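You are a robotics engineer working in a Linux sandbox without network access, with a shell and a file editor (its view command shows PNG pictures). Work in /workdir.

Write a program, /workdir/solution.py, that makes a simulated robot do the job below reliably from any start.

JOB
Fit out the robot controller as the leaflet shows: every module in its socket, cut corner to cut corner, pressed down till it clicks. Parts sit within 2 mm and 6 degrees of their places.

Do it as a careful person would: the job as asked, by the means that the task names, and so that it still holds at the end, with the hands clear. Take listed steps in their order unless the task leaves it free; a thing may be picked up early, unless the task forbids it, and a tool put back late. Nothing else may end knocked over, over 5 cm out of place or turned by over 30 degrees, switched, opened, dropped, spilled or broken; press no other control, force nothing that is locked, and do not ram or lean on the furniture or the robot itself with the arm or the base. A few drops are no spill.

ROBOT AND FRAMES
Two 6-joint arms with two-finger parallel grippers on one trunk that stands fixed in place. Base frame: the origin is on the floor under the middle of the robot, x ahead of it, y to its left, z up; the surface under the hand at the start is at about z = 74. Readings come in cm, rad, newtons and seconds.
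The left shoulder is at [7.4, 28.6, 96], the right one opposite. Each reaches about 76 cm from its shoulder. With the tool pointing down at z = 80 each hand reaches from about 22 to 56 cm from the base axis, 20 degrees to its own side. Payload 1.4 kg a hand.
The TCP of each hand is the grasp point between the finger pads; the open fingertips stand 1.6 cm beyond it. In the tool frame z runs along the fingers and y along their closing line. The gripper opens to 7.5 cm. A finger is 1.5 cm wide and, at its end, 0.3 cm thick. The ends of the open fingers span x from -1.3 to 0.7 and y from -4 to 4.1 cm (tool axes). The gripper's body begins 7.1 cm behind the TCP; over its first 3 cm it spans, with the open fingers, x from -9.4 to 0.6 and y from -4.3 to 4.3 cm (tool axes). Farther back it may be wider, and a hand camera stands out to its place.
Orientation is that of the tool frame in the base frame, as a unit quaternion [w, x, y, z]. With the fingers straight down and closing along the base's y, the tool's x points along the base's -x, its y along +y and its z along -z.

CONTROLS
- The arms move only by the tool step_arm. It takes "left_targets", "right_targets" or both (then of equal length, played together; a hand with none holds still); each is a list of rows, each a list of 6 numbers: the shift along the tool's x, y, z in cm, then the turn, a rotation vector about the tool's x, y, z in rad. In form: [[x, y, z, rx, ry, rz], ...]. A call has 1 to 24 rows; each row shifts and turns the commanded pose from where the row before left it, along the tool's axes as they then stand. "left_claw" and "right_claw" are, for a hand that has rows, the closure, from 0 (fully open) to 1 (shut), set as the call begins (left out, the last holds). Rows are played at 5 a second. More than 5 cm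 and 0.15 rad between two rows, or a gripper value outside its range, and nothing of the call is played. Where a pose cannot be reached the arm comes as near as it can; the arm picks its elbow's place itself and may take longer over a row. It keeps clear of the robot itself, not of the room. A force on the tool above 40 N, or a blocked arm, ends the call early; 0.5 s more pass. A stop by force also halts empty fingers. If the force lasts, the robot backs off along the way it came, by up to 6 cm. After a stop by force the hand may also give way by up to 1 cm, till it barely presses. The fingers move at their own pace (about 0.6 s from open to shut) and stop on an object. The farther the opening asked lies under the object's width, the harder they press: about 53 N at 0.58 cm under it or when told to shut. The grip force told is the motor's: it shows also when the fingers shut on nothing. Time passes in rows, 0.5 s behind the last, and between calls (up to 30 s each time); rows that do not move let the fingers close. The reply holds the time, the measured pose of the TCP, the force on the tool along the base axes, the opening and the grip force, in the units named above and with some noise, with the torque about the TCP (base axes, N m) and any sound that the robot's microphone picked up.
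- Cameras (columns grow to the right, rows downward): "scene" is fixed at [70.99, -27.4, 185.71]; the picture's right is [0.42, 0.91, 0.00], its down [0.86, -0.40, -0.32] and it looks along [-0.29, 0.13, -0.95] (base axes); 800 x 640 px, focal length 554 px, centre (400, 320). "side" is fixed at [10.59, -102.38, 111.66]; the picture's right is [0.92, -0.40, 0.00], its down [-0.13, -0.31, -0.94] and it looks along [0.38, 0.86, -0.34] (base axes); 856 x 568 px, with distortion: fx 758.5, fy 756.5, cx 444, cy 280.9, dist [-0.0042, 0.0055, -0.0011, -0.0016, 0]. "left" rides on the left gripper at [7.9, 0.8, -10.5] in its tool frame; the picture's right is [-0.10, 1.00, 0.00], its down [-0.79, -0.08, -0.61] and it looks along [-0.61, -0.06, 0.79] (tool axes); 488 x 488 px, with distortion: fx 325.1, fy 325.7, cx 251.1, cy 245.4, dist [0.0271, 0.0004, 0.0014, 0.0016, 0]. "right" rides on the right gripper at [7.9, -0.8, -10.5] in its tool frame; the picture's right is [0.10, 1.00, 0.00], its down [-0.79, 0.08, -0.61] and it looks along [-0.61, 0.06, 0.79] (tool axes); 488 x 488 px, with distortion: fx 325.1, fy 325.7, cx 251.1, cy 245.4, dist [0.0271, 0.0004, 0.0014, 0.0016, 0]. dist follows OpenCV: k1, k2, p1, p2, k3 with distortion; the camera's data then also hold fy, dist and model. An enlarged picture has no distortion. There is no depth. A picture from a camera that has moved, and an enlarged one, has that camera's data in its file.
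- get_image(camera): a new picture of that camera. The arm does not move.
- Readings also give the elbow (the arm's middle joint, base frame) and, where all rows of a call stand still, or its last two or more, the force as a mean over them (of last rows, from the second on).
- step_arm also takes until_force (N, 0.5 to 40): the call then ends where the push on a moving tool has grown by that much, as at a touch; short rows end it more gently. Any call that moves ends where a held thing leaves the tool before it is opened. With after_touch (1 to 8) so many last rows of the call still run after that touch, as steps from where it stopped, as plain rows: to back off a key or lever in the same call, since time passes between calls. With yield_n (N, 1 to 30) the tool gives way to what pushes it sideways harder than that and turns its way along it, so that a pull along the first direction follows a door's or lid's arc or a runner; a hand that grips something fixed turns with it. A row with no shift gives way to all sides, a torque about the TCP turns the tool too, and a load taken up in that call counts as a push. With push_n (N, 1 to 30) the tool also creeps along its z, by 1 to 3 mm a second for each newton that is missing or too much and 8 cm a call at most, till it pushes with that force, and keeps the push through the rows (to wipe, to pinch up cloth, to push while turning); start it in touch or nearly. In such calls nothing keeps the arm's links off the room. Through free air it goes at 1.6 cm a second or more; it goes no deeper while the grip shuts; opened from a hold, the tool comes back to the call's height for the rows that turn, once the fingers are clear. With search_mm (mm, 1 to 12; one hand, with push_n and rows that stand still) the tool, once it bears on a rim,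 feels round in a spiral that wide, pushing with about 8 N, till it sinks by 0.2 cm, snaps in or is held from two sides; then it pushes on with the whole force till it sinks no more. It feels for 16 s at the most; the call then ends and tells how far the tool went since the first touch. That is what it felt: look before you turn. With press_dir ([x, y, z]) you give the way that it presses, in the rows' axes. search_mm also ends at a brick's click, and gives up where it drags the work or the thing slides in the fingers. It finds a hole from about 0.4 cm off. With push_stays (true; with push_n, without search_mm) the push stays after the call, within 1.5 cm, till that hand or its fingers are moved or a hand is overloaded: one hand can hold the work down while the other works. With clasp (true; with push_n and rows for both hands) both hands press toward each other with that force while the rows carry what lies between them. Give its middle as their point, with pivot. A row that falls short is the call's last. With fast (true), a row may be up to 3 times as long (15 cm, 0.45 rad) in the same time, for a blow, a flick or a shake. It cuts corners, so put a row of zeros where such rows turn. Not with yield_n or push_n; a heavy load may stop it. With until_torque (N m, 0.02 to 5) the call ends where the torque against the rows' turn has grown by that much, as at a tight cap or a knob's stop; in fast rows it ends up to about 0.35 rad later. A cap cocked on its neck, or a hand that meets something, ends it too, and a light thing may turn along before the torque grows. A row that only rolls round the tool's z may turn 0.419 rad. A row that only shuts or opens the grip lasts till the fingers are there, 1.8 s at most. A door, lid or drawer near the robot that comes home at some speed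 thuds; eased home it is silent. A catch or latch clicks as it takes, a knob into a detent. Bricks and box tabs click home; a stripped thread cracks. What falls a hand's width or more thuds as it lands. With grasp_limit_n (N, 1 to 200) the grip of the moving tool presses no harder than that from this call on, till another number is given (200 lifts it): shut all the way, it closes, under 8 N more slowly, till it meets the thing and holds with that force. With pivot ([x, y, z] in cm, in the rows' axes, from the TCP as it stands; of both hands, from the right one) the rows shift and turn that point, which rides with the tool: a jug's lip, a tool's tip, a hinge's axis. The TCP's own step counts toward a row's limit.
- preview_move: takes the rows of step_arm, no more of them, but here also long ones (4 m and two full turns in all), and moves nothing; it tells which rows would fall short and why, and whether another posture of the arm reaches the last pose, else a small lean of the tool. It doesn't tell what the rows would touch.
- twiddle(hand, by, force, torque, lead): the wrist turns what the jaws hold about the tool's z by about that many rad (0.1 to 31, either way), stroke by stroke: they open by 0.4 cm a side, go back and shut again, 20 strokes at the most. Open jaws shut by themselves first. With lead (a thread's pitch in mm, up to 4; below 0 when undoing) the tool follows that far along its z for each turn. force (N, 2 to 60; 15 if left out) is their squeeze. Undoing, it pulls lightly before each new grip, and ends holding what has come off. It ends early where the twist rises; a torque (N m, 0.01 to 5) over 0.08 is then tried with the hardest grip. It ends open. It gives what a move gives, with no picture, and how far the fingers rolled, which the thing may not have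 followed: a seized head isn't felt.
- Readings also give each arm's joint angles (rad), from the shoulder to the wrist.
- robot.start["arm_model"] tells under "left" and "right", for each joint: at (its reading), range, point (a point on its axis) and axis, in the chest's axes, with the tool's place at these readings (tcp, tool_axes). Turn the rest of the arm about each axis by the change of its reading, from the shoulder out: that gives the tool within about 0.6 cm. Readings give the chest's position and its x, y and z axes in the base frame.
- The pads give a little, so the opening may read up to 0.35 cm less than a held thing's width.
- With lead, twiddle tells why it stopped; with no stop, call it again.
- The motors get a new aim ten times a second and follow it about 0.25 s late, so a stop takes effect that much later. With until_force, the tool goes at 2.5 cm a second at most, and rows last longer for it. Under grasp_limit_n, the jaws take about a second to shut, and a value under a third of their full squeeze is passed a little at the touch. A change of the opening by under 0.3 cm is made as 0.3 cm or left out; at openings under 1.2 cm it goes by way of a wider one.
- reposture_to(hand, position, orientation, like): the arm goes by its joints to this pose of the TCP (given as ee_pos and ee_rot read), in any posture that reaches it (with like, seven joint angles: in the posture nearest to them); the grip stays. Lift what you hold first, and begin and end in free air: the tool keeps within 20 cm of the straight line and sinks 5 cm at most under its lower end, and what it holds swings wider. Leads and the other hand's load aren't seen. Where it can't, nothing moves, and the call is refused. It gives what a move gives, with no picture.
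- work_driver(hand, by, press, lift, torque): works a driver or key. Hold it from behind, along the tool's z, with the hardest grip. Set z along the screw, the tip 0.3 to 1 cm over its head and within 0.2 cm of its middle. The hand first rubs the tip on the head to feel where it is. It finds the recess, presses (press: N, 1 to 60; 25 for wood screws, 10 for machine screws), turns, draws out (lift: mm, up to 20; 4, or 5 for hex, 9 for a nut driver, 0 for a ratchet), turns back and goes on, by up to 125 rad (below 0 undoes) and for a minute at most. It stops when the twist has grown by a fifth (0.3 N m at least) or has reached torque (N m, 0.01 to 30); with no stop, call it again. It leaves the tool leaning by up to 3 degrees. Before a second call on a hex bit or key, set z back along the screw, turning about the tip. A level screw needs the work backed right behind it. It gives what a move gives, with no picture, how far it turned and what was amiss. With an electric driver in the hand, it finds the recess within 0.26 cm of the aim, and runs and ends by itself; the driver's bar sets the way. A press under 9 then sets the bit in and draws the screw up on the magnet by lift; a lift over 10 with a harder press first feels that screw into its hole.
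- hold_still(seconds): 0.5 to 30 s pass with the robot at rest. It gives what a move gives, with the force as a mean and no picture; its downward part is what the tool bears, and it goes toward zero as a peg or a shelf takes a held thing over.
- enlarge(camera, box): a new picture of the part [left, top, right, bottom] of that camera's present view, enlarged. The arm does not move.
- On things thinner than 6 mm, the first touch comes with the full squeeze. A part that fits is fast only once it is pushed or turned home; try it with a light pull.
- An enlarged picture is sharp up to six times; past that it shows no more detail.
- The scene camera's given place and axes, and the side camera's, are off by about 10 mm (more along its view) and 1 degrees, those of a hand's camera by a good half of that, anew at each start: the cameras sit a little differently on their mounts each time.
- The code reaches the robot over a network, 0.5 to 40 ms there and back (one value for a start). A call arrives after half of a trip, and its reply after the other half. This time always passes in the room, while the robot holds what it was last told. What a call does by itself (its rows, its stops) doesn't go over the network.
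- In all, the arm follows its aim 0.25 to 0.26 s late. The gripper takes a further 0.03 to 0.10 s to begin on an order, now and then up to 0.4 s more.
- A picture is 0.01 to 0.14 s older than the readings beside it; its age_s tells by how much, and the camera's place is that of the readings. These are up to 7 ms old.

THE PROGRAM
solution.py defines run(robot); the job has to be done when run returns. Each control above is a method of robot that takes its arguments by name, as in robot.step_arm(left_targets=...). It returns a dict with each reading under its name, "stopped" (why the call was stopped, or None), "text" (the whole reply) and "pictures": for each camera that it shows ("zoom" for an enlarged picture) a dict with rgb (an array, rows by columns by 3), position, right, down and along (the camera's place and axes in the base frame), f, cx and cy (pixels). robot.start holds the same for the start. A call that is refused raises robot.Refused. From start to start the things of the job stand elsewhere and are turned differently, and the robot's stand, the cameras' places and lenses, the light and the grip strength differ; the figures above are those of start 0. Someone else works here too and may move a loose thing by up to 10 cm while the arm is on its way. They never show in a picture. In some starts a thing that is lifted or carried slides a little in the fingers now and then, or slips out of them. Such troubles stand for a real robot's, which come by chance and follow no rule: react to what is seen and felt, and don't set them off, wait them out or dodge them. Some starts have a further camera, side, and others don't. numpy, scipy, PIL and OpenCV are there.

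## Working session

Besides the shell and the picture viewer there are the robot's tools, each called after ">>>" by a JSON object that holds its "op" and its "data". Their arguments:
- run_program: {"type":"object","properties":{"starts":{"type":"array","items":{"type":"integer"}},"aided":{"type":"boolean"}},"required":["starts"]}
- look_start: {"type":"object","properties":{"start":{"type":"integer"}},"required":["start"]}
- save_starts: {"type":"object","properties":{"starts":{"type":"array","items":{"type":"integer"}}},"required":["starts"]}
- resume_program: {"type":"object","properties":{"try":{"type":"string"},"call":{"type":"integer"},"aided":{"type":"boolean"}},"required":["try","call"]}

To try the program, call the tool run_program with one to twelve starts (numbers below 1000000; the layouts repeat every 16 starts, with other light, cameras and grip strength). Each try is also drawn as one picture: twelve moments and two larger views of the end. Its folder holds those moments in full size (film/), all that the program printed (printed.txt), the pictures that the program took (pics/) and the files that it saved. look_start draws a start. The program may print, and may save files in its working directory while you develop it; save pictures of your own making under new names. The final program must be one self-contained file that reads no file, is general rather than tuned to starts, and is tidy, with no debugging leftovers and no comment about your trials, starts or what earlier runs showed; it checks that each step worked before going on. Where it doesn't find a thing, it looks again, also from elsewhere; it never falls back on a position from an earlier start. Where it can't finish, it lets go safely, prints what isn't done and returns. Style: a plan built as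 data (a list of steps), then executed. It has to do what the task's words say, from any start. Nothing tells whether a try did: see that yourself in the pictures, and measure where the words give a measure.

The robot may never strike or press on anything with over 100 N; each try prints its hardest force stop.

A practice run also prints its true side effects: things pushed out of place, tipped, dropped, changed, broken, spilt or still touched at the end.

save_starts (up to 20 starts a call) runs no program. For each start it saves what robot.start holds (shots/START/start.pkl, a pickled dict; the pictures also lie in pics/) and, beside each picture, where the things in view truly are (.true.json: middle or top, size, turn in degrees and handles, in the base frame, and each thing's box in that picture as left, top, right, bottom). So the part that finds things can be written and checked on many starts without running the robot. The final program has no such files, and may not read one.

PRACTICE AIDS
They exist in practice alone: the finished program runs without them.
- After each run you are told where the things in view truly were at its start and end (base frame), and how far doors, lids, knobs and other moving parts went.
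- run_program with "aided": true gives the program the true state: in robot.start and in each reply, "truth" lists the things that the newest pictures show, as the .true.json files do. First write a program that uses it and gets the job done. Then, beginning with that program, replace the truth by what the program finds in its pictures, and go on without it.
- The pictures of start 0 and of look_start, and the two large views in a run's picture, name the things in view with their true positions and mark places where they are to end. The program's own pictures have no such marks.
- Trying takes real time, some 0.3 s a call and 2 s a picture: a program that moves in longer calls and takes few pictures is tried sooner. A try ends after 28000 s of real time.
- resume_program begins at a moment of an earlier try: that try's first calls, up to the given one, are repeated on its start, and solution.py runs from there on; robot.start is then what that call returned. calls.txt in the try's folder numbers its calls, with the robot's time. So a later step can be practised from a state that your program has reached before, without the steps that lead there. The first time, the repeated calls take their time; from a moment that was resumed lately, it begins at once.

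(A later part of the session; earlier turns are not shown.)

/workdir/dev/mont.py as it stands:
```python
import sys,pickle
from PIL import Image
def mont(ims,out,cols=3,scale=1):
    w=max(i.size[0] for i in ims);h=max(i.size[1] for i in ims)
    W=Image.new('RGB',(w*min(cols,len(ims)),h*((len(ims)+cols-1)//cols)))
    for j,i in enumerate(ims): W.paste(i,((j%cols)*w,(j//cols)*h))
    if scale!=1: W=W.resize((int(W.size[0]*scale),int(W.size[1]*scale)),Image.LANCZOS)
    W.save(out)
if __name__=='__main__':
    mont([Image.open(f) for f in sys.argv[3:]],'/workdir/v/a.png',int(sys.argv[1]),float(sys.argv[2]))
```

```bash
cd /workdir && cat src/30_views.py src/35_models.py dev/lib.py
```

```text
# ---------------------------------------------------------------- pictures and edge fitting


def camera_pose(picture):
    axes = np.stack([picture["right"], picture["down"], picture["along"]], 1).astype(float)
    left, _, right = np.linalg.svd(axes)
    return frame(left @ right, picture["position"])


class View:
    """A picture freed of distortion, with the pose of its camera."""

    def __init__(self, picture, pose=None):
        rgb = np.asarray(picture["rgb"])
        self.f, self.cx, self.cy = float(picture["f"]), picture["cx"] - 0.5, picture["cy"] - 0.5
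        if picture.get("dist") is not None:
            lens = np.array([[self.f, 0, self.cx], [0, picture.get("fy", self.f), self.cy], [0, 0, 1]])
            plain = np.array([[self.f, 0, self.cx], [0, self.f, self.cy], [0, 0, 1]])
            maps = cv2.initUndistortRectifyMap(lens, np.array(picture["dist"], float), None, plain,
                                               rgb.shape[1::-1], cv2.CV_32FC1)
            rgb = cv2.remap(rgb, *maps, cv2.INTER_CUBIC, borderMode=cv2.BORDER_REPLICATE)
        self.rgb = rgb
        self.image = cv2.GaussianBlur(rgb.astype(np.float32), (0, 0), 0.7)
        self.size = np.array(rgb.shape[1::-1])
        self.pose = camera_pose(picture) if pose is None else pose
        self.blockers = []

    def pixels(self, seen):
        depth = np.maximum(seen[..., 2:], 1e-3)
        return seen[..., :2] / depth * self.f + (self.cx, self.cy)

    def project(self, points):
        return self.pixels(apply(inv(self.pose), np.asarray(points, float)))

    def rays(self, pixels):
        pixels = np.asarray(pixels, float)
        flat = (pixels - (self.cx, self.cy)) / self.f
        return np.concatenate([flat, np.ones_like(flat[..., :1])], -1) @ self.pose[:3, :3].T

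    def on_level(self, pixels, height):
        rays = self.rays(pixels)
        return self.pose[:3, 3] + rays * (height - self.pose[2, 3]) / rays[..., 2:]

    def inside(self, pixels, border=3):
        return np.all((pixels >= border) & (pixels <= self.size - 1 - border), -1)

    def colours(self, pixels, image=None):
        flat = pixels.reshape(len(pixels), -1, 2).astype(np.float32)
        found = cv2.remap(self.image if image is None else image, flat[..., 0], flat[..., 1],
                          cv2.INTER_LINEAR, borderMode=cv2.BORDER_REPLICATE)
        return found.reshape(pixels.shape[:-1] + (-1,))

    def open_to(self, points):
        """Which points (base frame) lie in the picture with nothing known in front of them."""
        seen = apply(inv(self.pose), points)
        free = (seen[:, 2] > 1) & self.inside(self.pixels(seen))
        for solid, pose, margin in self.blockers:
            if free.any():
                back = inv(pose)
                free[free] = ~solid.hides(apply(back, self.pose[:3, 3]), apply(back, points[free]), margin)
        return free


@dataclass
class Marks:
    """Points on the edges of a model. side points to the lighter side, where that is known."""
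    points: np.ndarray
    ways: np.ndarray
    sides: np.ndarray
    weights: np.ndarray
    lines: np.ndarray

    def __getitem__(self, which):
        return Marks(self.points[which], self.ways[which], self.sides[which], self.weights[which],
                     self.lines[which])

    def __len__(self):
        return len(self.points)


def marks_along(lines, spacing):
    """Marks for lines given as (start, end, lighter side or None, weight)."""
    parts = []
    for index, (a, b, side, weight) in enumerate(lines):
        count = max(1, round(np.linalg.norm(b - a) / spacing))
        along = (np.arange(count)[:, None] + 1) / (count + 1)
        side = np.zeros(3) if side is None else side
        parts.append((a + (b - a) * along, np.tile(unit(b - a), (count, 1)), np.tile(side, (count, 1)),
                      np.full(count, float(weight)), np.full(count, index)))
    return Marks(*map(np.concatenate, zip(*parts)))


def image_marks(view, marks, pose):
    """Marks in the camera's frame, their pixels, and the edges' normals in the picture."""
    relative = inv(view.pose) @ pose
    seen = apply(relative, marks.points)
    pixels = view.pixels(seen)
    tangent = unit(view.pixels(apply(relative, marks.points + 0.01 * marks.ways)) - pixels)
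    normal = tangent[:, ::-1] * (-1, 1)
    lighter = np.sum((view.pixels(apply(relative, marks.points + 0.01 * marks.sides)) - pixels) * normal, 1)
    return seen, pixels, np.where(lighter[:, None] < 0, -normal, normal)


def edge_profiles(view, marks, pixels, normal, reach, step=1.0):
    """The edge strength across each mark, from -reach to reach pixels."""
    count = int(math.ceil(reach / step)) + 1
    across = np.arange(-count - 1, count + 2) * step
    tangent = normal[:, ::-1] * (1, -1)
    taps = (pixels[:, None, None] + across[None, :, None, None] * normal[:, None, None]
            + np.array([-3, -1.5, 0, 1.5, 3])[None, None, :, None] * tangent[:, None, None])
    colour = np.log(view.colours(taps).mean(2) + 14)
    change = (colour[:, 2:] - colour[:, :-2]) / step
    signed = np.any(marks.sides != 0, 1)[:, None]
    return across[1:-1], np.where(signed, np.maximum(change.mean(-1), 0), np.sqrt((change ** 2).mean(-1)))


def nearest_edges(view, marks, pixels, normal, reach):
    """For each mark the offset (pixels) to the likeliest edge, and that edge's strength."""
    step = 1.0 if reach > 4 else 0.5
    across, strength = edge_profiles(view, marks, pixels, normal, reach, step)
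    before, middle, after = strength[:, :-2], strength[:, 1:-1], strength[:, 2:]
    liking = np.minimum(middle, 0.25 + 0.1 * middle) * np.exp(-(across[1:-1] / reach) ** 2)
    liking = liking * ((middle >= before) & (middle > after))
    rows, best = np.arange(len(pixels)), liking.argmax(1)
    before, middle, after = before[rows, best], middle[rows, best], after[rows, best]
    fine = np.clip(0.5 * (before - after) / np.minimum(before - 2 * middle + after, -1e-9), -0.5, 0.5)
    return across[1:-1][best] + fine * step, np.where(liking[rows, best] > 0, middle, 0)


@dataclass
class Fit:
    pose: np.ndarray
    support: float = 0.0
    count: int = 0
    spread: np.ndarray = field(default_factory=lambda: np.eye(6) * 1e3)

    def doubt(self, point=(0, 0, 0)):
        """The standard error (cm) of a point of the model."""
        lever = np.hstack([np.eye(3), -np.cross(np.eye(3), point)])
        return math.sqrt(np.trace(lever @ self.spread @ lever.T))


def visible_marks(view, model, pose):
    marks = model.marks(apply(inv(pose), view.pose[:3, 3]), view.f)
    return marks[view.open_to(apply(pose, marks.points))]


def fit_edges(views, model, pose, slack, reaches=(10, 6, 3, 2), expected=None):
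    """Refine a model's pose on the edges in pictures.

    slack gives how far the pose may stray from expected, along and about the model's axes.
    """
    expected = pose if expected is None else expected
    slack = np.asarray(slack, float)
    stiffness = np.diag(slack ** -2.0) if slack.ndim == 1 else np.linalg.inv(slack)
    result = Fit(pose)
    for reach in reaches:
        rows, misses, weights, nominal = [], [], [], []
        for view in views:
            marks = visible_marks(view, model, pose)
            if len(marks) < 4:
                continue
            seen, pixels, normal = image_marks(view, marks, pose)
            miss, strength = nearest_edges(view, marks, pixels, normal, reach)
            slope = np.column_stack([normal, -np.sum(normal * seen[:, :2], 1) / seen[:, 2]])
            slope = (slope * view.f / seen[:, 2:]) @ (inv(view.pose) @ pose)[:3, :3]
            rows.append(np.hstack([slope, np.cross(marks.points, slope)]))
            misses.append(miss)
            weights.append(marks.weights * np.clip((strength - 0.015) / 0.06, 0, 1))
            nominal.append(marks.weights)
        if not rows:
            return Fit(pose)
        rows, misses, weights, nominal = map(np.concatenate, (rows, misses, weights, nominal))
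        drift, step = six_of(inv(expected) @ pose), np.zeros(6)
        for width in (1.0, 0.6, 0.4, 0.3, 0.3):
            scale = max(0.7, width * reach * 0.7)
            trust = weights / (1 + ((misses - rows @ step) / scale) ** 2) ** 2 / (2 * scale) ** 2
            normal_matrix = rows.T @ (rows * trust[:, None]) + stiffness
            step = np.linalg.solve(normal_matrix, rows.T @ (trust * misses) - stiffness @ drift)
        pose = pose @ motion(step)
        agree = weights * np.exp(-0.5 * ((misses - rows @ step) / 1.0) ** 2)
        result = Fit(pose, float(agree.sum() / nominal.sum()), len(rows), np.linalg.inv(normal_matrix))
    return result


def slide_search(view, model, poses, reach, keep=1):
    """Slide the model over the picture by up to reach pixels, from each of several poses.

    Gives (score, pose) for the best places; the slide is taken as a shift across the line of sight.
    """
    shrink = max(1, int(round(reach / 30)))
    small = cv2.resize(np.log(view.image + 14), None, fx=1 / shrink, fy=1 / shrink, interpolation=cv2.INTER_AREA)
    gx, gy = (cv2.Sobel(small, cv2.CV_32F, *order) / 4 for order in ((1, 0), (0, 1)))
    span, maps = int(reach / shrink) + 1, {}

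    def response(heading, signed):
        if (heading, signed) not in maps:
            change = gx * math.cos(heading * math.pi / 8) + gy * math.sin(heading * math.pi / 8)
            total = np.sqrt((gx ** 2 + gy ** 2).mean(-1))
            along = np.maximum(change.mean(-1), 0) if signed else np.sqrt((change ** 2).mean(-1))
            level = np.minimum(along, 0.2) / 0.2 * (along / (total + 0.01)) ** 4
            level = cv2.GaussianBlur(cv2.dilate(level.astype(np.float32), np.ones((3, 3))), (0, 0), 0.8)
            maps[heading, signed] = np.pad(level, span)
        return maps[heading, signed]

    found = []
    for pose in poses:
        marks = visible_marks(view, model, pose)
        if len(marks) < 8:
            continue
        marks = marks[::max(1, len(marks) // 250)]
        seen, pixels, normal = image_marks(view, marks, pose)
        cells = np.clip((pixels + 0.5) // shrink, 0, np.array(small.shape[1::-1]) - 1).astype(int)
        headings = np.round(np.arctan2(normal[:, 1], normal[:, 0]) * 8 / math.pi).astype(int)
        total = np.zeros((2 * span + 1,) * 2, np.float32)
        for (u, v), heading, signed, weight in zip(cells, headings, np.any(marks.sides != 0, 1), marks.weights):
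            level = response(heading % (16 if signed else 8), bool(signed))
            total += weight * level[v:v + 2 * span + 1, u:u + 2 * span + 1]
        total /= marks.weights.sum()
        for _ in range(keep):
            v, u = np.unravel_index(total.argmax(), total.shape)
            slide = np.array([u - span, v - span, 0]) * shrink * np.median(seen[:, 2]) / view.f
            found.append((float(total[v, u]), shift(view.pose[:3, :3] @ slide) @ pose))
            total[max(0, v - 4):v + 5, max(0, u - 4):u + 5] = 0
    return sorted(found, key=lambda pair: -pair[0])

# ---------------------------------------------------------------- the things of the job
# A module's axes: x through its thickness, y along its length, z up from its foot.
# Its cut corner is at (+x, -y), and so is that of each socket in the board's axes.

TABLE = 74.0
RIM_HEIGHT, SOCKET_DEPTH = 2.05, 1.25


def outline(width, length, cut, grow=0.0):
    cut, x, y = cut + grow * (2 - math.sqrt(2)), width / 2 + grow, length / 2 + grow
    return np.array([(-x, -y, 0), (x - cut, -y, 0), (x, cut - y, 0), (x, y, 0), (-x, y, 0)])


class Kind:
    """A type of module: its shape and its looks."""

    def __init__(self, name, size, cut, colour, fins=0, foot=0.1, head=0.1):
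        self.name, self.size, self.cut, self.colour = name, np.array(size, float), cut, colour
        width, length, height = size
        rings = [(-foot, -height / 2), (0, foot - height / 2), (0, height / 2 - head), (-head, height / 2)]
        self.shape = Solid(np.vstack([outline(width, length, cut, grow) + z * EZ for grow, z in rings]))
        self.body = Solid(np.vstack([outline(width, length, cut) + z * EZ for z in (-height / 2, height / 2)]))
        self.skin = self.body.skin(0.7)
        lines = [(a, b, None, 1) for a, b, _, _ in self.shape.edges]
        faces = [(i, j) for _, _, i, j in self.shape.edges]
        self.all_marks = marks_along(lines, max(size) / 22)
        self.beside = np.array(faces)[self.all_marks.lines]
        upright = np.abs(self.shape.normals[:, 2])
        self.bevelled = ((upright > 0.1) & (upright < 0.9))[self.beside].any(1)

    def marks(self, eye, focal):
        marks = self.all_marks
        facing = np.einsum("nk,njk->nj", unit(eye - marks.points), self.shape.normals[self.beside])
        front, back = facing.max(1), facing.min(1)
        weights = np.where(back < 0, 1.0, np.where(self.bevelled, 0.2, 0.6))
        weights = weights * (front > 0) * ((back < 0) | (back > 0.08))
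        marks = Marks(marks.points, marks.ways, marks.sides, weights, marks.lines)
        return marks[weights > 0]


PSU = Kind("power supply", (4.0, 7.2, 6.4), 0.6, "grey")
CPU = Kind("processor module", (2.0, 7.2, 6.4), 0.6, "white")
LARGE_AMP = Kind("large amplifier", (2.6, 7.2, 7.0), 0.6, "black", fins=10)
SMALL_AMP = Kind("small amplifier", (2.0, 6.0, 5.6), 0.6, "blue", fins=8)
RELAY = Kind("safety relay", (2.2, 3.6, 4.2), 0.6, "yellow")
FUSE = Kind("fuse carrier", (1.4, 2.8, 3.2), 0.49, "orange")
BATTERY = Kind("backup battery", (2.4, 2.4, 4.0), 0.6, "purple")
GREEN = Kind("green terminal block", (1.8, 2.7, 3.0), 0.5, "green")
RED = Kind("red terminal block", (1.8, 3.4, 3.0), 0.5, "red")
GREY = Kind("grey terminal block", (1.8, 4.2, 3.0), 0.5, "grey")
KINDS = (PSU, CPU, LARGE_AMP, SMALL_AMP, RELAY, FUSE, BATTERY, GREEN, RED, GREY)

# The board's axes: x along its rows, y toward its back wall, the origin at the height of the sockets' rims.
BACK_ROW, FRONT_ROW = 3.74, -5.06
SOCKETS = {
    "PSU": (PSU, -15.0, BACK_ROW), "CPU": (CPU, -9.8, BACK_ROW),
    "J1": (LARGE_AMP, -5.3, BACK_ROW), "J2": (LARGE_AMP, -0.6, BACK_ROW), "J3": (LARGE_AMP, 4.1, BACK_ROW),
    "J4": (SMALL_AMP, 8.5, BACK_ROW), "J5": (SMALL_AMP, 12.6, BACK_ROW), "J6": (SMALL_AMP, 16.7, BACK_ROW),
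    "K1": (RELAY, -15.8, FRONT_ROW), "K2": (RELAY, -11.2, FRONT_ROW),
    "F1": (FUSE, -6.6, FRONT_ROW), "F2": (FUSE, -2.6, FRONT_ROW), "BAT": (BATTERY, 1.8, FRONT_ROW),
    "X1": (GREEN, 6.6, FRONT_ROW), "X2": (RED, 11.3, FRONT_ROW), "X3": (GREY, 16.0, FRONT_ROW),
}


def seat_of(socket):
    """The pose of a module that is home in this socket, in the board's axes."""
    kind, x, y = SOCKETS[socket]
    return shift((x, y, kind.size[2] / 2 - SOCKET_DEPTH))


class BoardModel:
    """The edges of the sockets: both sides of the light rim, and the feet of the walls."""

    RINGS = ((0.35, 0, -1, 1.0), (0.17, 0, 1, 1.0), (0.33, -SOCKET_DEPTH, -1, 0.5), (0.05, -SOCKET_DEPTH, 1, 0.5))

    def __init__(self):
        lines, notes = [], []
        for kind, x, y in SOCKETS.values():
            for ring, (grow, z, lighter, weight) in enumerate(self.RINGS):
                corners = outline(*kind.size[:2], kind.cut, grow) + (x, y, z)
                for a, b in zip(corners, np.roll(corners, -1, 0)):
                    outward = unit(np.cross(b - a, EZ))
                    lines.append((a, b, outward * lighter, weight))
                    notes.append((ring, *outward, x, y, *kind.size[:2] / 2))
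        self.all_marks = marks_along(lines, 0.6)
        self.notes = np.array(notes)[self.all_marks.lines]

    def marks(self, eye, focal):
        ring, outward, middle, half = self.notes[:, 0], self.notes[:, 1:4], self.notes[:, 4:6], self.notes[:, 6:]
        sight = eye - self.all_marks.points
        facing = np.sum(unit(sight) * outward, 1)
        at_rim = self.all_marks.points + sight * SOCKET_DEPTH / np.maximum(sight[:, 2:], 0.1)
        beyond = (np.abs(at_rim[:, :2] - middle) - half).max(1)
        clear = ((ring < 2) | ((ring == 2) & (facing > 0.2) & (beyond < 1.4))
                 | ((ring == 3) & (facing < -0.2) & (beyond < -0.1)))
        scale = focal / np.linalg.norm(sight, axis=1) * np.sqrt(1 - facing ** 2)
        return self.all_marks[clear & (scale > 5)]


BOARD = BoardModel()
import glob,pickle,json,os,sys,time
for _f in sorted(glob.glob('/workdir/src/*.py')):
    exec(compile(open(_f).read(),_f,'exec'))
np.set_printoptions(precision=3,suppress=True,linewidth=170)
from mont import mont,Image
def overlay(view,items,scale=1):
    im=cv2.resize(view.rgb,None,fx=scale,fy=scale,interpolation=cv2.INTER_CUBIC).copy()
    for (model,pose),col in zip(items,itertools.cycle([(255,0,255),(0,255,255),(255,128,0)])):
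        m=visible_marks(view,model,pose)
        for u,v in view.project(apply(pose,m.points)):
            cv2.circle(im,(int(((u+.5)*scale-.5)*8),int(((v+.5)*scale-.5)*8)),8,col,-1,cv2.LINE_AA,3)
    return Image.fromarray(im)
```

```bash
cd /workdir && cat dev/pr.py dev/mont.py dev/m1.py dev/em4.py dev/kin0.py; cat solution.py; ls runs runs/* | head -80
```

```text
import sys,time,pickle
sys.path.insert(0,'/workdir/dev')
from kin0 import *
class P:
    def __init__(s,robot):
        s.r=robot;s.last=robot.start;s.cmd={h:pose(s.last,h) for h in SG};s.log=[];s.n=0
    def rec(s,tag,r,t0):
        s.n+=1
        e={k:v for k,v in r.items() if k not in('pictures',)}
        e['tag']=tag;e['n']=s.n;e['cmd']={h:s.cmd[h].copy() for h in SG};e['wall']=time.time()-t0
        s.log.append(e);return e
    def rows(s,h,M,step=4,ang=.12,n=None):
        A=s.cmd[h];w=lg(A[:3,:3].T@M[:3,:3]);d=M[:3,3]-A[:3,3]
        n=n or max(1,int(np.ceil(max(np.linalg.norm(d)/step,np.linalg.norm(w)/ang))))
        out=[];prev=A
        for i in range(1,n+1):
            B=T(A[:3,:3]@rv(w*i/n),A[:3,3]+d*i/n);E=inv(prev)@B
            out.append([float(x) for x in [*E[:3,3],*lg(E[:3,:3])]]);prev=B
        return out
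    def go(s,h,M,tag='',claw=None,pad=0,show=True,step=4,ang=.12,n=None,**kw):
        rows=s.rows(h,M,step,ang,n)+[[0.]*6]*pad
        for i in range(0,len(rows),24):
            a={h+'_targets':rows[i:i+24]}
            if claw is not None:a[h+'_claw']=claw
            t0=time.time();r=s.r.step_arm(**a,**kw);s.last=r;s.cmd[h]=M;e=s.rec(tag,r,t0)
        m=pose(r,h)
        if show: print(s.n,tag,h,'t',r['clock'],'err',m[:3,3]-M[:3,3],lg(m[:3,:3]@M[:3,:3].T)/D,'F',r[h+'_contact_force'],'op',r[h+'_opening'],r[h+'_grip_force'],r['stopped'],'wall %.1f'%e['wall'])
        return r
    def pic(s,cam,box=None,tag=''):
        t0=time.time()
        r=s.r.get_image(camera=cam) if box is None else s.r.enlarge(camera=cam,box=[int(b) for b in box])
        p=r['pictures'][cam if box is None else 'zoom'];p={k:p[k] for k in p}
        e=s.rec(tag,r,t0);e['pic']=p;e['cam']=cam;e['state']={k:v for k,v in s.last.items() if k!='pictures'}
        print(s.n,'pic',cam,tag,'wall %.1f'%e['wall'])
        return p
    def look(s,cam,X,half,tag=''):
        p=s.r.start['pictures'][cam];d=np.array(X)-p['position'];z=d@p['along']
        u=p['cx']+p['f']*d@p['right']/z;v=p['cy']+p['f']*d@p['down']/z;r=p['f']*half/z;H,W=p['rgb'].shape[:2]
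        return s.pic(cam,[max(0,u-r*W/H),max(0,v-r),min(W,u+r*W/H),min(H,v+r)],tag)
    def save(s): pickle.dump(s.log,open('log.pkl','wb'))
def tool(p,az=0,tilt=0,roll=0,lean=0):
    return T(Rz(az*D)@Ry(-tilt*D)@Rx(lean*D)@Rz(roll*D)@DOWN,p)
import sys,pickle
from PIL import Image
def mont(ims,out,cols=3,scale=1):
    w=max(i.size[0] for i in ims);h=max(i.size[1] for i in ims)
    W=Image.new('RGB',(w*min(cols,len(ims)),h*((len(ims)+cols-1)//cols)))
    for j,i in enumerate(ims): W.paste(i,((j%cols)*w,(j//cols)*h))
    if scale!=1: W=W.resize((int(W.size[0]*scale),int(W.size[1]*scale)),Image.LANCZOS)
    W.save(out)
if __name__=='__main__':
    mont([Image.open(f) for f in sys.argv[3:]],'/workdir/v/a.png',int(sys.argv[1]),float(sys.argv[2]))
from lib import *
K={k.name:k for k in KINDS}
LIE=rot([0,-np.pi/2,0])
OUT={};ALL=[]
for st in(12,6,3):
    L=pickle.load(open(f'/workdir/runs/004_start{st}/log.pkl','rb'));tr=pickle.load(open(f'/workdir/runs/004_start{st}/truth.pkl','rb'))
    vs=[View(e['pic']) for e in L if e['tag']=='mod' and 'pic' in e];bv=[View(e['pic']) for e in L if e['tag']=='board']
    f=slide_search(bv[0],BOARD,[frame(rot([0,0,(-90+a)*DEG]),[50,0,76]) for a in np.arange(-20,20,1.5)],170)
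    r=fit_edges(bv[:1],BOARD,f[0][1],[3,3,3,.02,.02,.1],(6,4,2,2));rb=fit_edges(bv,BOARD,r.pose,[3,3,3,.05,.05,.1],(4,2,2))
    lev=frame(rot([0,0,np.arctan2(rb.pose[1,0],rb.pose[0,0])]),[*rb.pose[:2,3],TABLE+RIM_HEIGHT]);corr=lev@inv(rb.pose)
    res=[];ims=[]
    for t,v in zip(tr,vs):
        v.pose=corr@v.pose;k=K[t['name']];best=[]
        s0=slide_search(v,k,[frame(rot([0,0,a*DEG])@LIE,np.array(t['centre'])+{12:[-1.1,0,0],6:[2.9,-.5,0],3:[-1.3,-1.3,0]}[st]) for a in range(0,180,4)],50)[0][1]
        for q in range(4):
            ps=frame(rot([0,0,90*q*DEG])@s0[:3,:3],s0[:3,3])
            s=slide_search(v,k,[ps],20)[0][1]
            s[:3,3]=v.on_level(v.project(s[:3,3]),t['centre'][2])
            r=fit_edges([v],k,s,[.001,1,1,.1,.001,.001],(8,5,3,2));best.append((r.support,q,r.pose))
        best.sort(key=lambda x:-x[0]);res.append(best[0][2]);ALL.append((st,k.name,v,best[0][2],best[0][0]));ims.append(overlay(v,[(k,best[0][2])]).crop((150,70,650,570)))
        if best[0][0]<.72:print(t['name'],[(round(b[0],2),b[1]) for b in best],best[0][2][:3,3]-t['centre'])
    A=np.array([p[:2,3] for p in res]);Bt=np.array([t['centre'][:2] for t in tr])
    s=least_squares(lambda x:(x[3]*(A-lev[:2,3])@rot([0,0,x[2]])[:2,:2].T+lev[:2,3]+x[:2]-Bt).ravel(),[0,0,0,1],loss='soft_l1',f_scale=.05)
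    true=frame(rot([0,0,s.x[2]])@lev[:3,:3],lev[:3,3]+[*s.x[:2],0])
    print(st,s.x,s.fun.std(),six_of(true)[:3],six_of(true)[5]/DEG);OUT[st]=(true,[true@inv(lev)@p for p in res])
    if st==6: mont(ims,'/workdir/v/a.png',6,.55)
pickle.dump(OUT,open('trueboard.pkl','wb'))

def face(v,pose,k,ax,sg,S=50):
    a,b={0:(1,2),1:(0,2),2:(1,0)}[ax];g=np.mgrid[0:8*S,0:8*S];P=np.zeros((8*S,8*S,3));P[...,a]=(g[1]+.5)/S-4;P[...,b]=4-(g[0]+.5)/S;P[...,ax]=sg*k.size[ax]/2
    im=v.colours(v.project(apply(pose,P.reshape(-1,3))).reshape(8*S,8*S,2),v.rgb);return im
for nm in('large amplifier','small amplifier'):
    im=np.median([face(v,p,K[nm],0,1,100) for st,n,v,p,sup in ALL if n==nm and sup>.7],0).mean(-1)
    for prof,sg in((im[:,380:420].mean(1),-1),(im[150:450].mean(0),1)):
        g=np.gradient(prof);pk=[i for i in range(1,799) if abs(g[i])>abs(g).max()*.35 and abs(g[i])>=abs(g[i-1]) and abs(g[i])>abs(g[i+1])]
        print(nm,sg*((np.array(pk)+.5)/100-4))
from lib import *
O=pickle.load(open('em.pkl','rb'));TB=pickle.load(open('trueboard.pkl','rb'))
def fit(h,q,true,X0,feat,sig,links=0):
    nf=feat.shape[-1];c=SHOULDER[h]
    def model(x):
        qq=q+np.einsum('njf,jf->nj',feat,x[30+12:].reshape(6,nf))
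        ang=(qq-JOINT_ZERO)*joint_signs(h);M=frame(None,c)@motion(x[:6])@frame(spin(2,ang[:,0]))
        for i,o in enumerate(LINK_SHIFTS,1): M=M@shift(o)@motion(x[6+6*i:12+6*i])@frame(spin(JOINT_AXES[i],ang[:,i]))
        D=inv(M@FLANGE_TO_TCP@X0@motion(x[6:12]))@true
        return np.hstack([D[:,:3,3],rotvec(D[:,:3,:3])*20]).ravel()
    s=np.r_[[1]*3,[.01]*3,[.5]*3,[.02]*3,([.3*links+1e-5]*3+[.02*links+1e-6]*3)*5,np.tile(sig,6)];x=np.zeros(len(s))
    for it in range(4):
        r=model(x);J=np.stack([(model(x+np.eye(len(x))[k]*1e-5)-r)/1e-5 for k in range(len(x))],1);w=1/(1+(r/.2)**2)/.05**2
        x=x-np.linalg.solve(J.T@(J*w[:,None])+np.diag(s**-2.),J.T@(w*r)+x/s**2)
    return x,model(x).reshape(-1,6)/[1,1,1,20*DEG,20*DEG,20*DEG]
for (st,h),R in O.items():
    R=[r for r in R if r['sup']>.8];X0=inv(R[0]['tool'])@R[0]['cam'];Bd=TB[st][0]
    true=np.array([Bd@inv(r['board'])@r['cam'] for r in R]);q=inverse(h,np.array([r['tool'] for r in R]))[0];g=weight_torques(h,q);e=inverse(h,np.array([r['cmd'] for r in R]))[0]-q
    one=np.ones_like(q);dq=q-q.mean(0)
    print(st,h)
    for nm,f,sig,lk in(('dq',[one],[.1],0),('+sag',[one,g],[.1,.03],0),('+lash',[one,g,np.tanh(e/.001)],[.1,.03,.01],0),('+glash',[one,g,np.tanh(g/.05)],[.1,.03,.01],0),('sin1',[one,g,np.sin(q),np.cos(q)],[.1,.03,.03,.03],0),('links',[one,g],[.1,.03],1),('all',[one,g,np.tanh(e/.001),np.tanh(g/.05),np.sin(q),np.cos(q)],[.1,.03,.01,.01,.03,.03],1)):
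        x,r=fit(h,q,true,X0,np.stack(f,-1),sig,lk);print('  %-7s'%nm,r.std(0))
        if nm=='links' and st!=3: print('   base',x[:3],x[3:6]/DEG,'X',x[6:9],x[9:12]/DEG,'\n',x[12:42].reshape(5,6)/[1,1,1,DEG,DEG,DEG],'\n',x[42:].reshape(6,-1).T/DEG) if h=='left' else 0
import numpy as np
from scipy.spatial.transform import Rotation as Ro
np.set_printoptions(precision=3,suppress=True,linewidth=170)
def rv(v): return Ro.from_rotvec(v).as_matrix()
def lg(R): return Ro.from_matrix(R).as_rotvec()
def T(R=None,p=None):
    M=np.eye(4)
    if R is not None: M[:3,:3]=R
    if p is not None: M[:3,3]=p
    return M
def inv(M): return T(M[:3,:3].T,-M[:3,:3].T@M[:3,3])
def Rx(a): return rv([a,0,0])
def Ry(a): return rv([0,a,0])
def Rz(a): return rv([0,0,a])
D=np.pi/180
DOWN=np.diag([-1.,1,-1])
def quat(q): return Ro.from_quat([q[1],q[2],q[3],q[0]]).as_matrix()
def toq(R):
    q=Ro.from_matrix(R).as_quat(); return [q[3],q[0],q[1],q[2]]
def pose(r,h): return T(quat(r[h+'_ee_rot']),r[h+'_ee_pos'])
def joints(r,h): return np.array(r[h+'_joint angles'])[[0,1,3,4,5,6]]
SG={'left':1,'right':-1}
LO=np.array([-2.58309,-1.53589,0.03491,-1.53589,0.03491,-2.05949]);HI=np.array([3.01942,2.05949,3.05433,1.53589,3.10669,2.05949])
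def fk(h,q,all=False):
    s=SG[h]
    M=T(Rz(-s*q[0]),[6,30*s,96]);F=[M]
    M=M@T(Ry(q[1]),[2,0,0]);F.append(M)
    M=M@T(Ry(q[2]-np.pi/2),[0,0,26.4]);F.append(M)
    M=M@T(Ry(q[3]-np.pi/2),[24.5,0,6]);F.append(M)
    M=M@T(Rx(s*(q[4]-np.pi/2)),[0,0,-7.4]);F.append(M)
    M=M@T(Rz(s*q[5]));F.append(M)
    M=M@T(DOWN,[-4.4,0,-16.63])
    return (M,F) if all else M
L1=26.4;L2=np.hypot(24.5,6);A2=np.arctan2(6,24.5)
def ik(h,M):
    s=SG[h];R=M[...,:3,:3];p=M[...,:3,3]
    W=p-4.4*R[...,0]-16.63*R[...,2]-[6,30*s,96]
    az=np.arctan2(W[...,1],W[...,0]);c,sn=np.cos(az),np.sin(az)
    def loc(v): return v[...,0]*c+v[...,1]*sn,-v[...,0]*sn+v[...,1]*c,v[...,2]
    ar,an,av=loc(R[...,2])
    lean=np.arcsin(np.clip(an,-1,1));tilt=np.arctan2(ar,-av)
    r=np.hypot(W[...,0],W[...,1])-2-7.4*np.sin(tilt);z=W[...,2]+7.4*np.cos(tilt)
    d=np.hypot(r,z)
    ce=(d*d-L1*L1-L2*L2)/(2*L1*L2);e=np.arccos(np.clip(ce,-1,1))
    q2=np.arctan2(r,z)-np.arctan2(L2*np.sin(e),L1+L2*np.cos(e))
    q3=e+A2
    q4=np.pi-tilt-q2-q3
    xr,xn,xv=loc(R[...,0]);yr,yn,yv=loc(R[...,1])
    f=(np.cos(tilt),np.sin(tilt))
    q6=s*np.arctan2(-(yr*f[0]+yv*f[1]),-(xr*f[0]+xv*f[1]))
    return np.stack([-s*az,q2,q3,q4,np.pi/2+s*lean,q6],-1),L1+L2-d
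if __name__=='__main__':
    import pickle
    for st in range(4):
        d=pickle.load(open(f'/workdir/shots/{st}/start.pkl','rb'))
        for h in SG:
            q=np.array(d['arm_model'][h]['at'])[[0,1,3,4,5,6]]
            print(fk(h,q)[:3,3]-pose(d,h)[:3,3],ik(h,pose(d,h))[0]-q)
    for h in SG:
        q=np.array([.3,.5,1.2,.7,1.0,.8]);print(ik(h,fk(h,q)))
import sys; sys.path.insert(0,'/workdir/dev')
from pr import *
def run(robot):
    p=P(robot);sys.stdout=open('out.txt','w')
    try:
        c=robot.start['pictures']['side']['position'];X=np.array([32,42,102.]);az=np.arctan2(*(c-X)[1::-1])/D
        for claw in(0,1):
            for roll in(az-90,az-180):
                p.go('left',tool(X,roll=roll),'grip',claw=claw,pad=2);p.look('side',X+[0,0,6],10,'grip')
                if claw==0: p.look('side',X+[0,0,12],17,'grip')
        for claw in(0,.25,.5,.75,1):
            p.go('left',tool([40,25,92]),'f',claw=claw,pad=3);p.pic('left',None,'fing');p.pic('left',[110,150,390,430],'fingz')
        t=np.array([35.2,9.7,76.6])
        p.go('left',tool(t+[0,0,6],az=-30,tilt=10),'above');p.pic('left')
        r=p.go('left',tool(t+[0,0,0],az=-30,tilt=10),'touch',until_force=4,step=.5);print(r['text'])
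        m=pose(r,'left')
        r=robot.step_arm(left_targets=[[0.]*6]*3);print('after',pose(r,'left')[:3,3]-m[:3,3],r['left_contact_force'])
        p.cmd['left']=pose(r,'left')
        for k in range(6): p.go('left',T(None,[0,0,-.3])@p.cmd['left'],'deeper',pad=2)
        p.go('left',T(None,[0,0,1.2])@p.cmd['left'],'less',pad=2)
        p.look('side',t,8,'press')
        r=p.go('left',T(None,[-3,5,0])@p.cmd['left'],'drag',step=1,push_n=6);print(r['text'])
        p.look('side',t,8,'press')
        p.go('left',T(None,[0,0,8])@p.cmd['left'],'up')
        p.go('left',tool([45,25,90],az=-5,tilt=30),'far')
        for k in range(5):
            M=tool([60+k*1.5,25,90],az=-5,tilt=30);print(ik('left',M)[1]);r=p.go('left',M,'far',pad=2);print(r['left_joint angles'],r['text'][-300:] if k==4 else '')
    finally: p.save();sys.stdout.flush()
runs:
002_start8
003_start8
004_start12
004_start3
004_start6
005_start8

runs/002_start8:
calls.txt
film
film.png
out.pkl
pics
printed.txt
solution.py

runs/003_start8:
calls.txt
film
film.png
log.pkl
pics
printed.txt
solution.py

runs/004_start12:
calls.txt
film
film.png
log.pkl
pics
printed.txt
solution.py
truth.pkl

runs/004_start3:
calls.txt
film
film.png
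log.pkl
pics
printed.txt
solution.py
truth.pkl

runs/004_start6:
calls.txt
film
film.png
log.pkl
pics
printed.txt
solution.py
truth.pkl

runs/005_start8:
calls.txt
film
film.png
log.pkl
out.txt
pics
printed.txt
solution.py
```

View /workdir/start0/pics/000_scene.png

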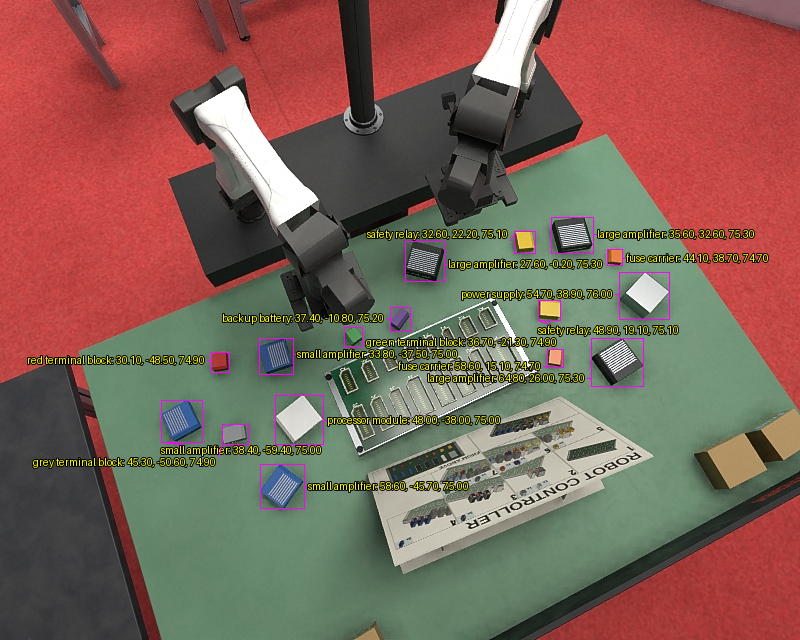

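```bash
cd /workdir && ls shots/1/pics && python3 -c "
import json
d=json.load(open('shots/1/pics/000_scene.true.json'))
print(d if not isinstance(d,list) else d[:3])
" | cut -c1-900; python3 dev/mont.py 4 0.5 $(for i in $(seq 0 15); do ls shots/$i/pics/*scene.png; done)
```

```text
000_left.json
000_left.png
000_left.true.json
000_right.json
000_right.png
000_right.true.json
000_scene.json
000_scene.png
000_scene.true.json
000_side.json
000_side.png
000_side.true.json
{'time_s': 0.0, 'things': [{'name': 'power supply', 'centre': [64.4, 39.8, 76.0], 'size': [4.0, 7.2, 6.4], 'yaw': -159.0, 'tilt': 90, 'foot_top_z': [74.0, 78.0], 'box': [182, 129, 236, 184]}, {'name': 'processor module', 'centre': [41.5, -28.4, 75.0], 'size': [2.0, 7.2, 6.4], 'yaw': 33.0, 'tilt': 90, 'foot_top_z': [74.0, 76.0], 'box': [518, 330, 569, 385]}, {'name': 'large amplifier', 'centre': [58.8, 30.6, 75.3], 'size': [2.6, 7.2, 7.0], 'yaw': -28.0, 'tilt': 90, 'foot_top_z': [74.0, 76.6], 'box': [222, 169, 275, 221]}, {'name': 'small amplifier', 'centre': [41.7, -45.8, 75.0], 'size': [2.0, 6.0, 5.6], 'yaw': -119.0, 'tilt': 90, 'foot_top_z': [74.0, 76.0], 'box': [616, 357, 663, 401]}, {'name': 'large amplifier', 'centre': [38.0, 21.5, 77.5], 'size': [2.6, 7.2, 7.0], 'yaw': 45.0, 'tilt': 0, 'foot_top_z': [74.0, 81.0]}, {'name': 'small amplifier', 'centre': [26.6, -27.9, 75.0], 'size': [
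```

View /workdir/v/a.png

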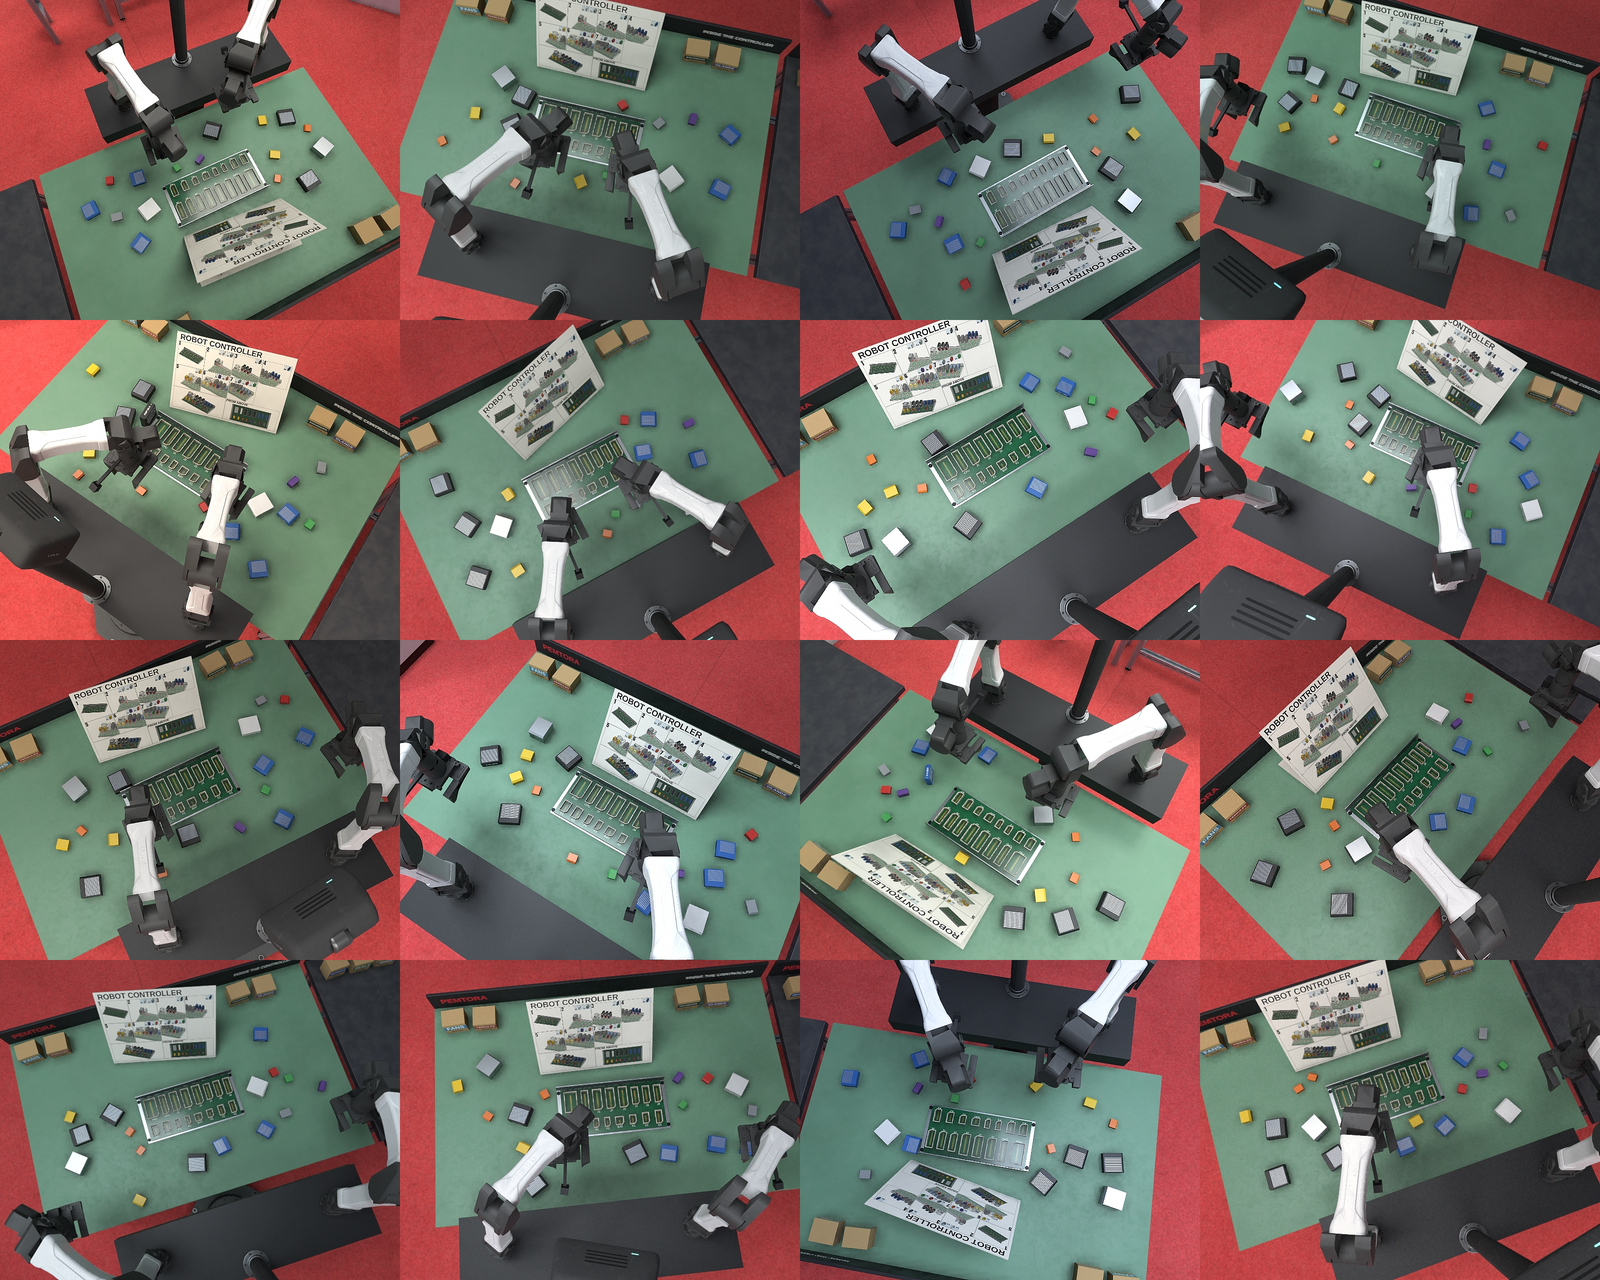

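```bash
cd /workdir/dev && cat > f1.py <<'E'
from lib import *
L=pickle.load(open('/workdir/runs/005_start8/log.pkl','rb'))
E=[e for e in L if e['tag'] in('fingz',) and 'pic' in e]
for e in E: print(e['state']['left_opening'],e['pic']['rgb'].shape,e['pic']['f'],e['pic']['cx'],e['pic']['cy'])
F=[e for e in L if e['tag']=='fing' and 'pic' in e]
ims=[Image.fromarray(F[0]['pic']['rgb']).resize((700,700))]+[Image.fromarray(E[i]['pic']['rgb']).resize((700,700)) for i in(0,2,4)]
mont(ims,'/workdir/v/a.png',2,1)
E
python3 f1.py
```

```text
7.47 (488, 488, 3) 569.9 246.3 167.6
5.66 (488, 488, 3) 569.9 246.3 167.6
3.77 (488, 488, 3) 569.9 246.3 167.6
1.89 (488, 488, 3) 569.9 246.3 167.6
0.0 (488, 488, 3) 569.9 246.3 167.6
```

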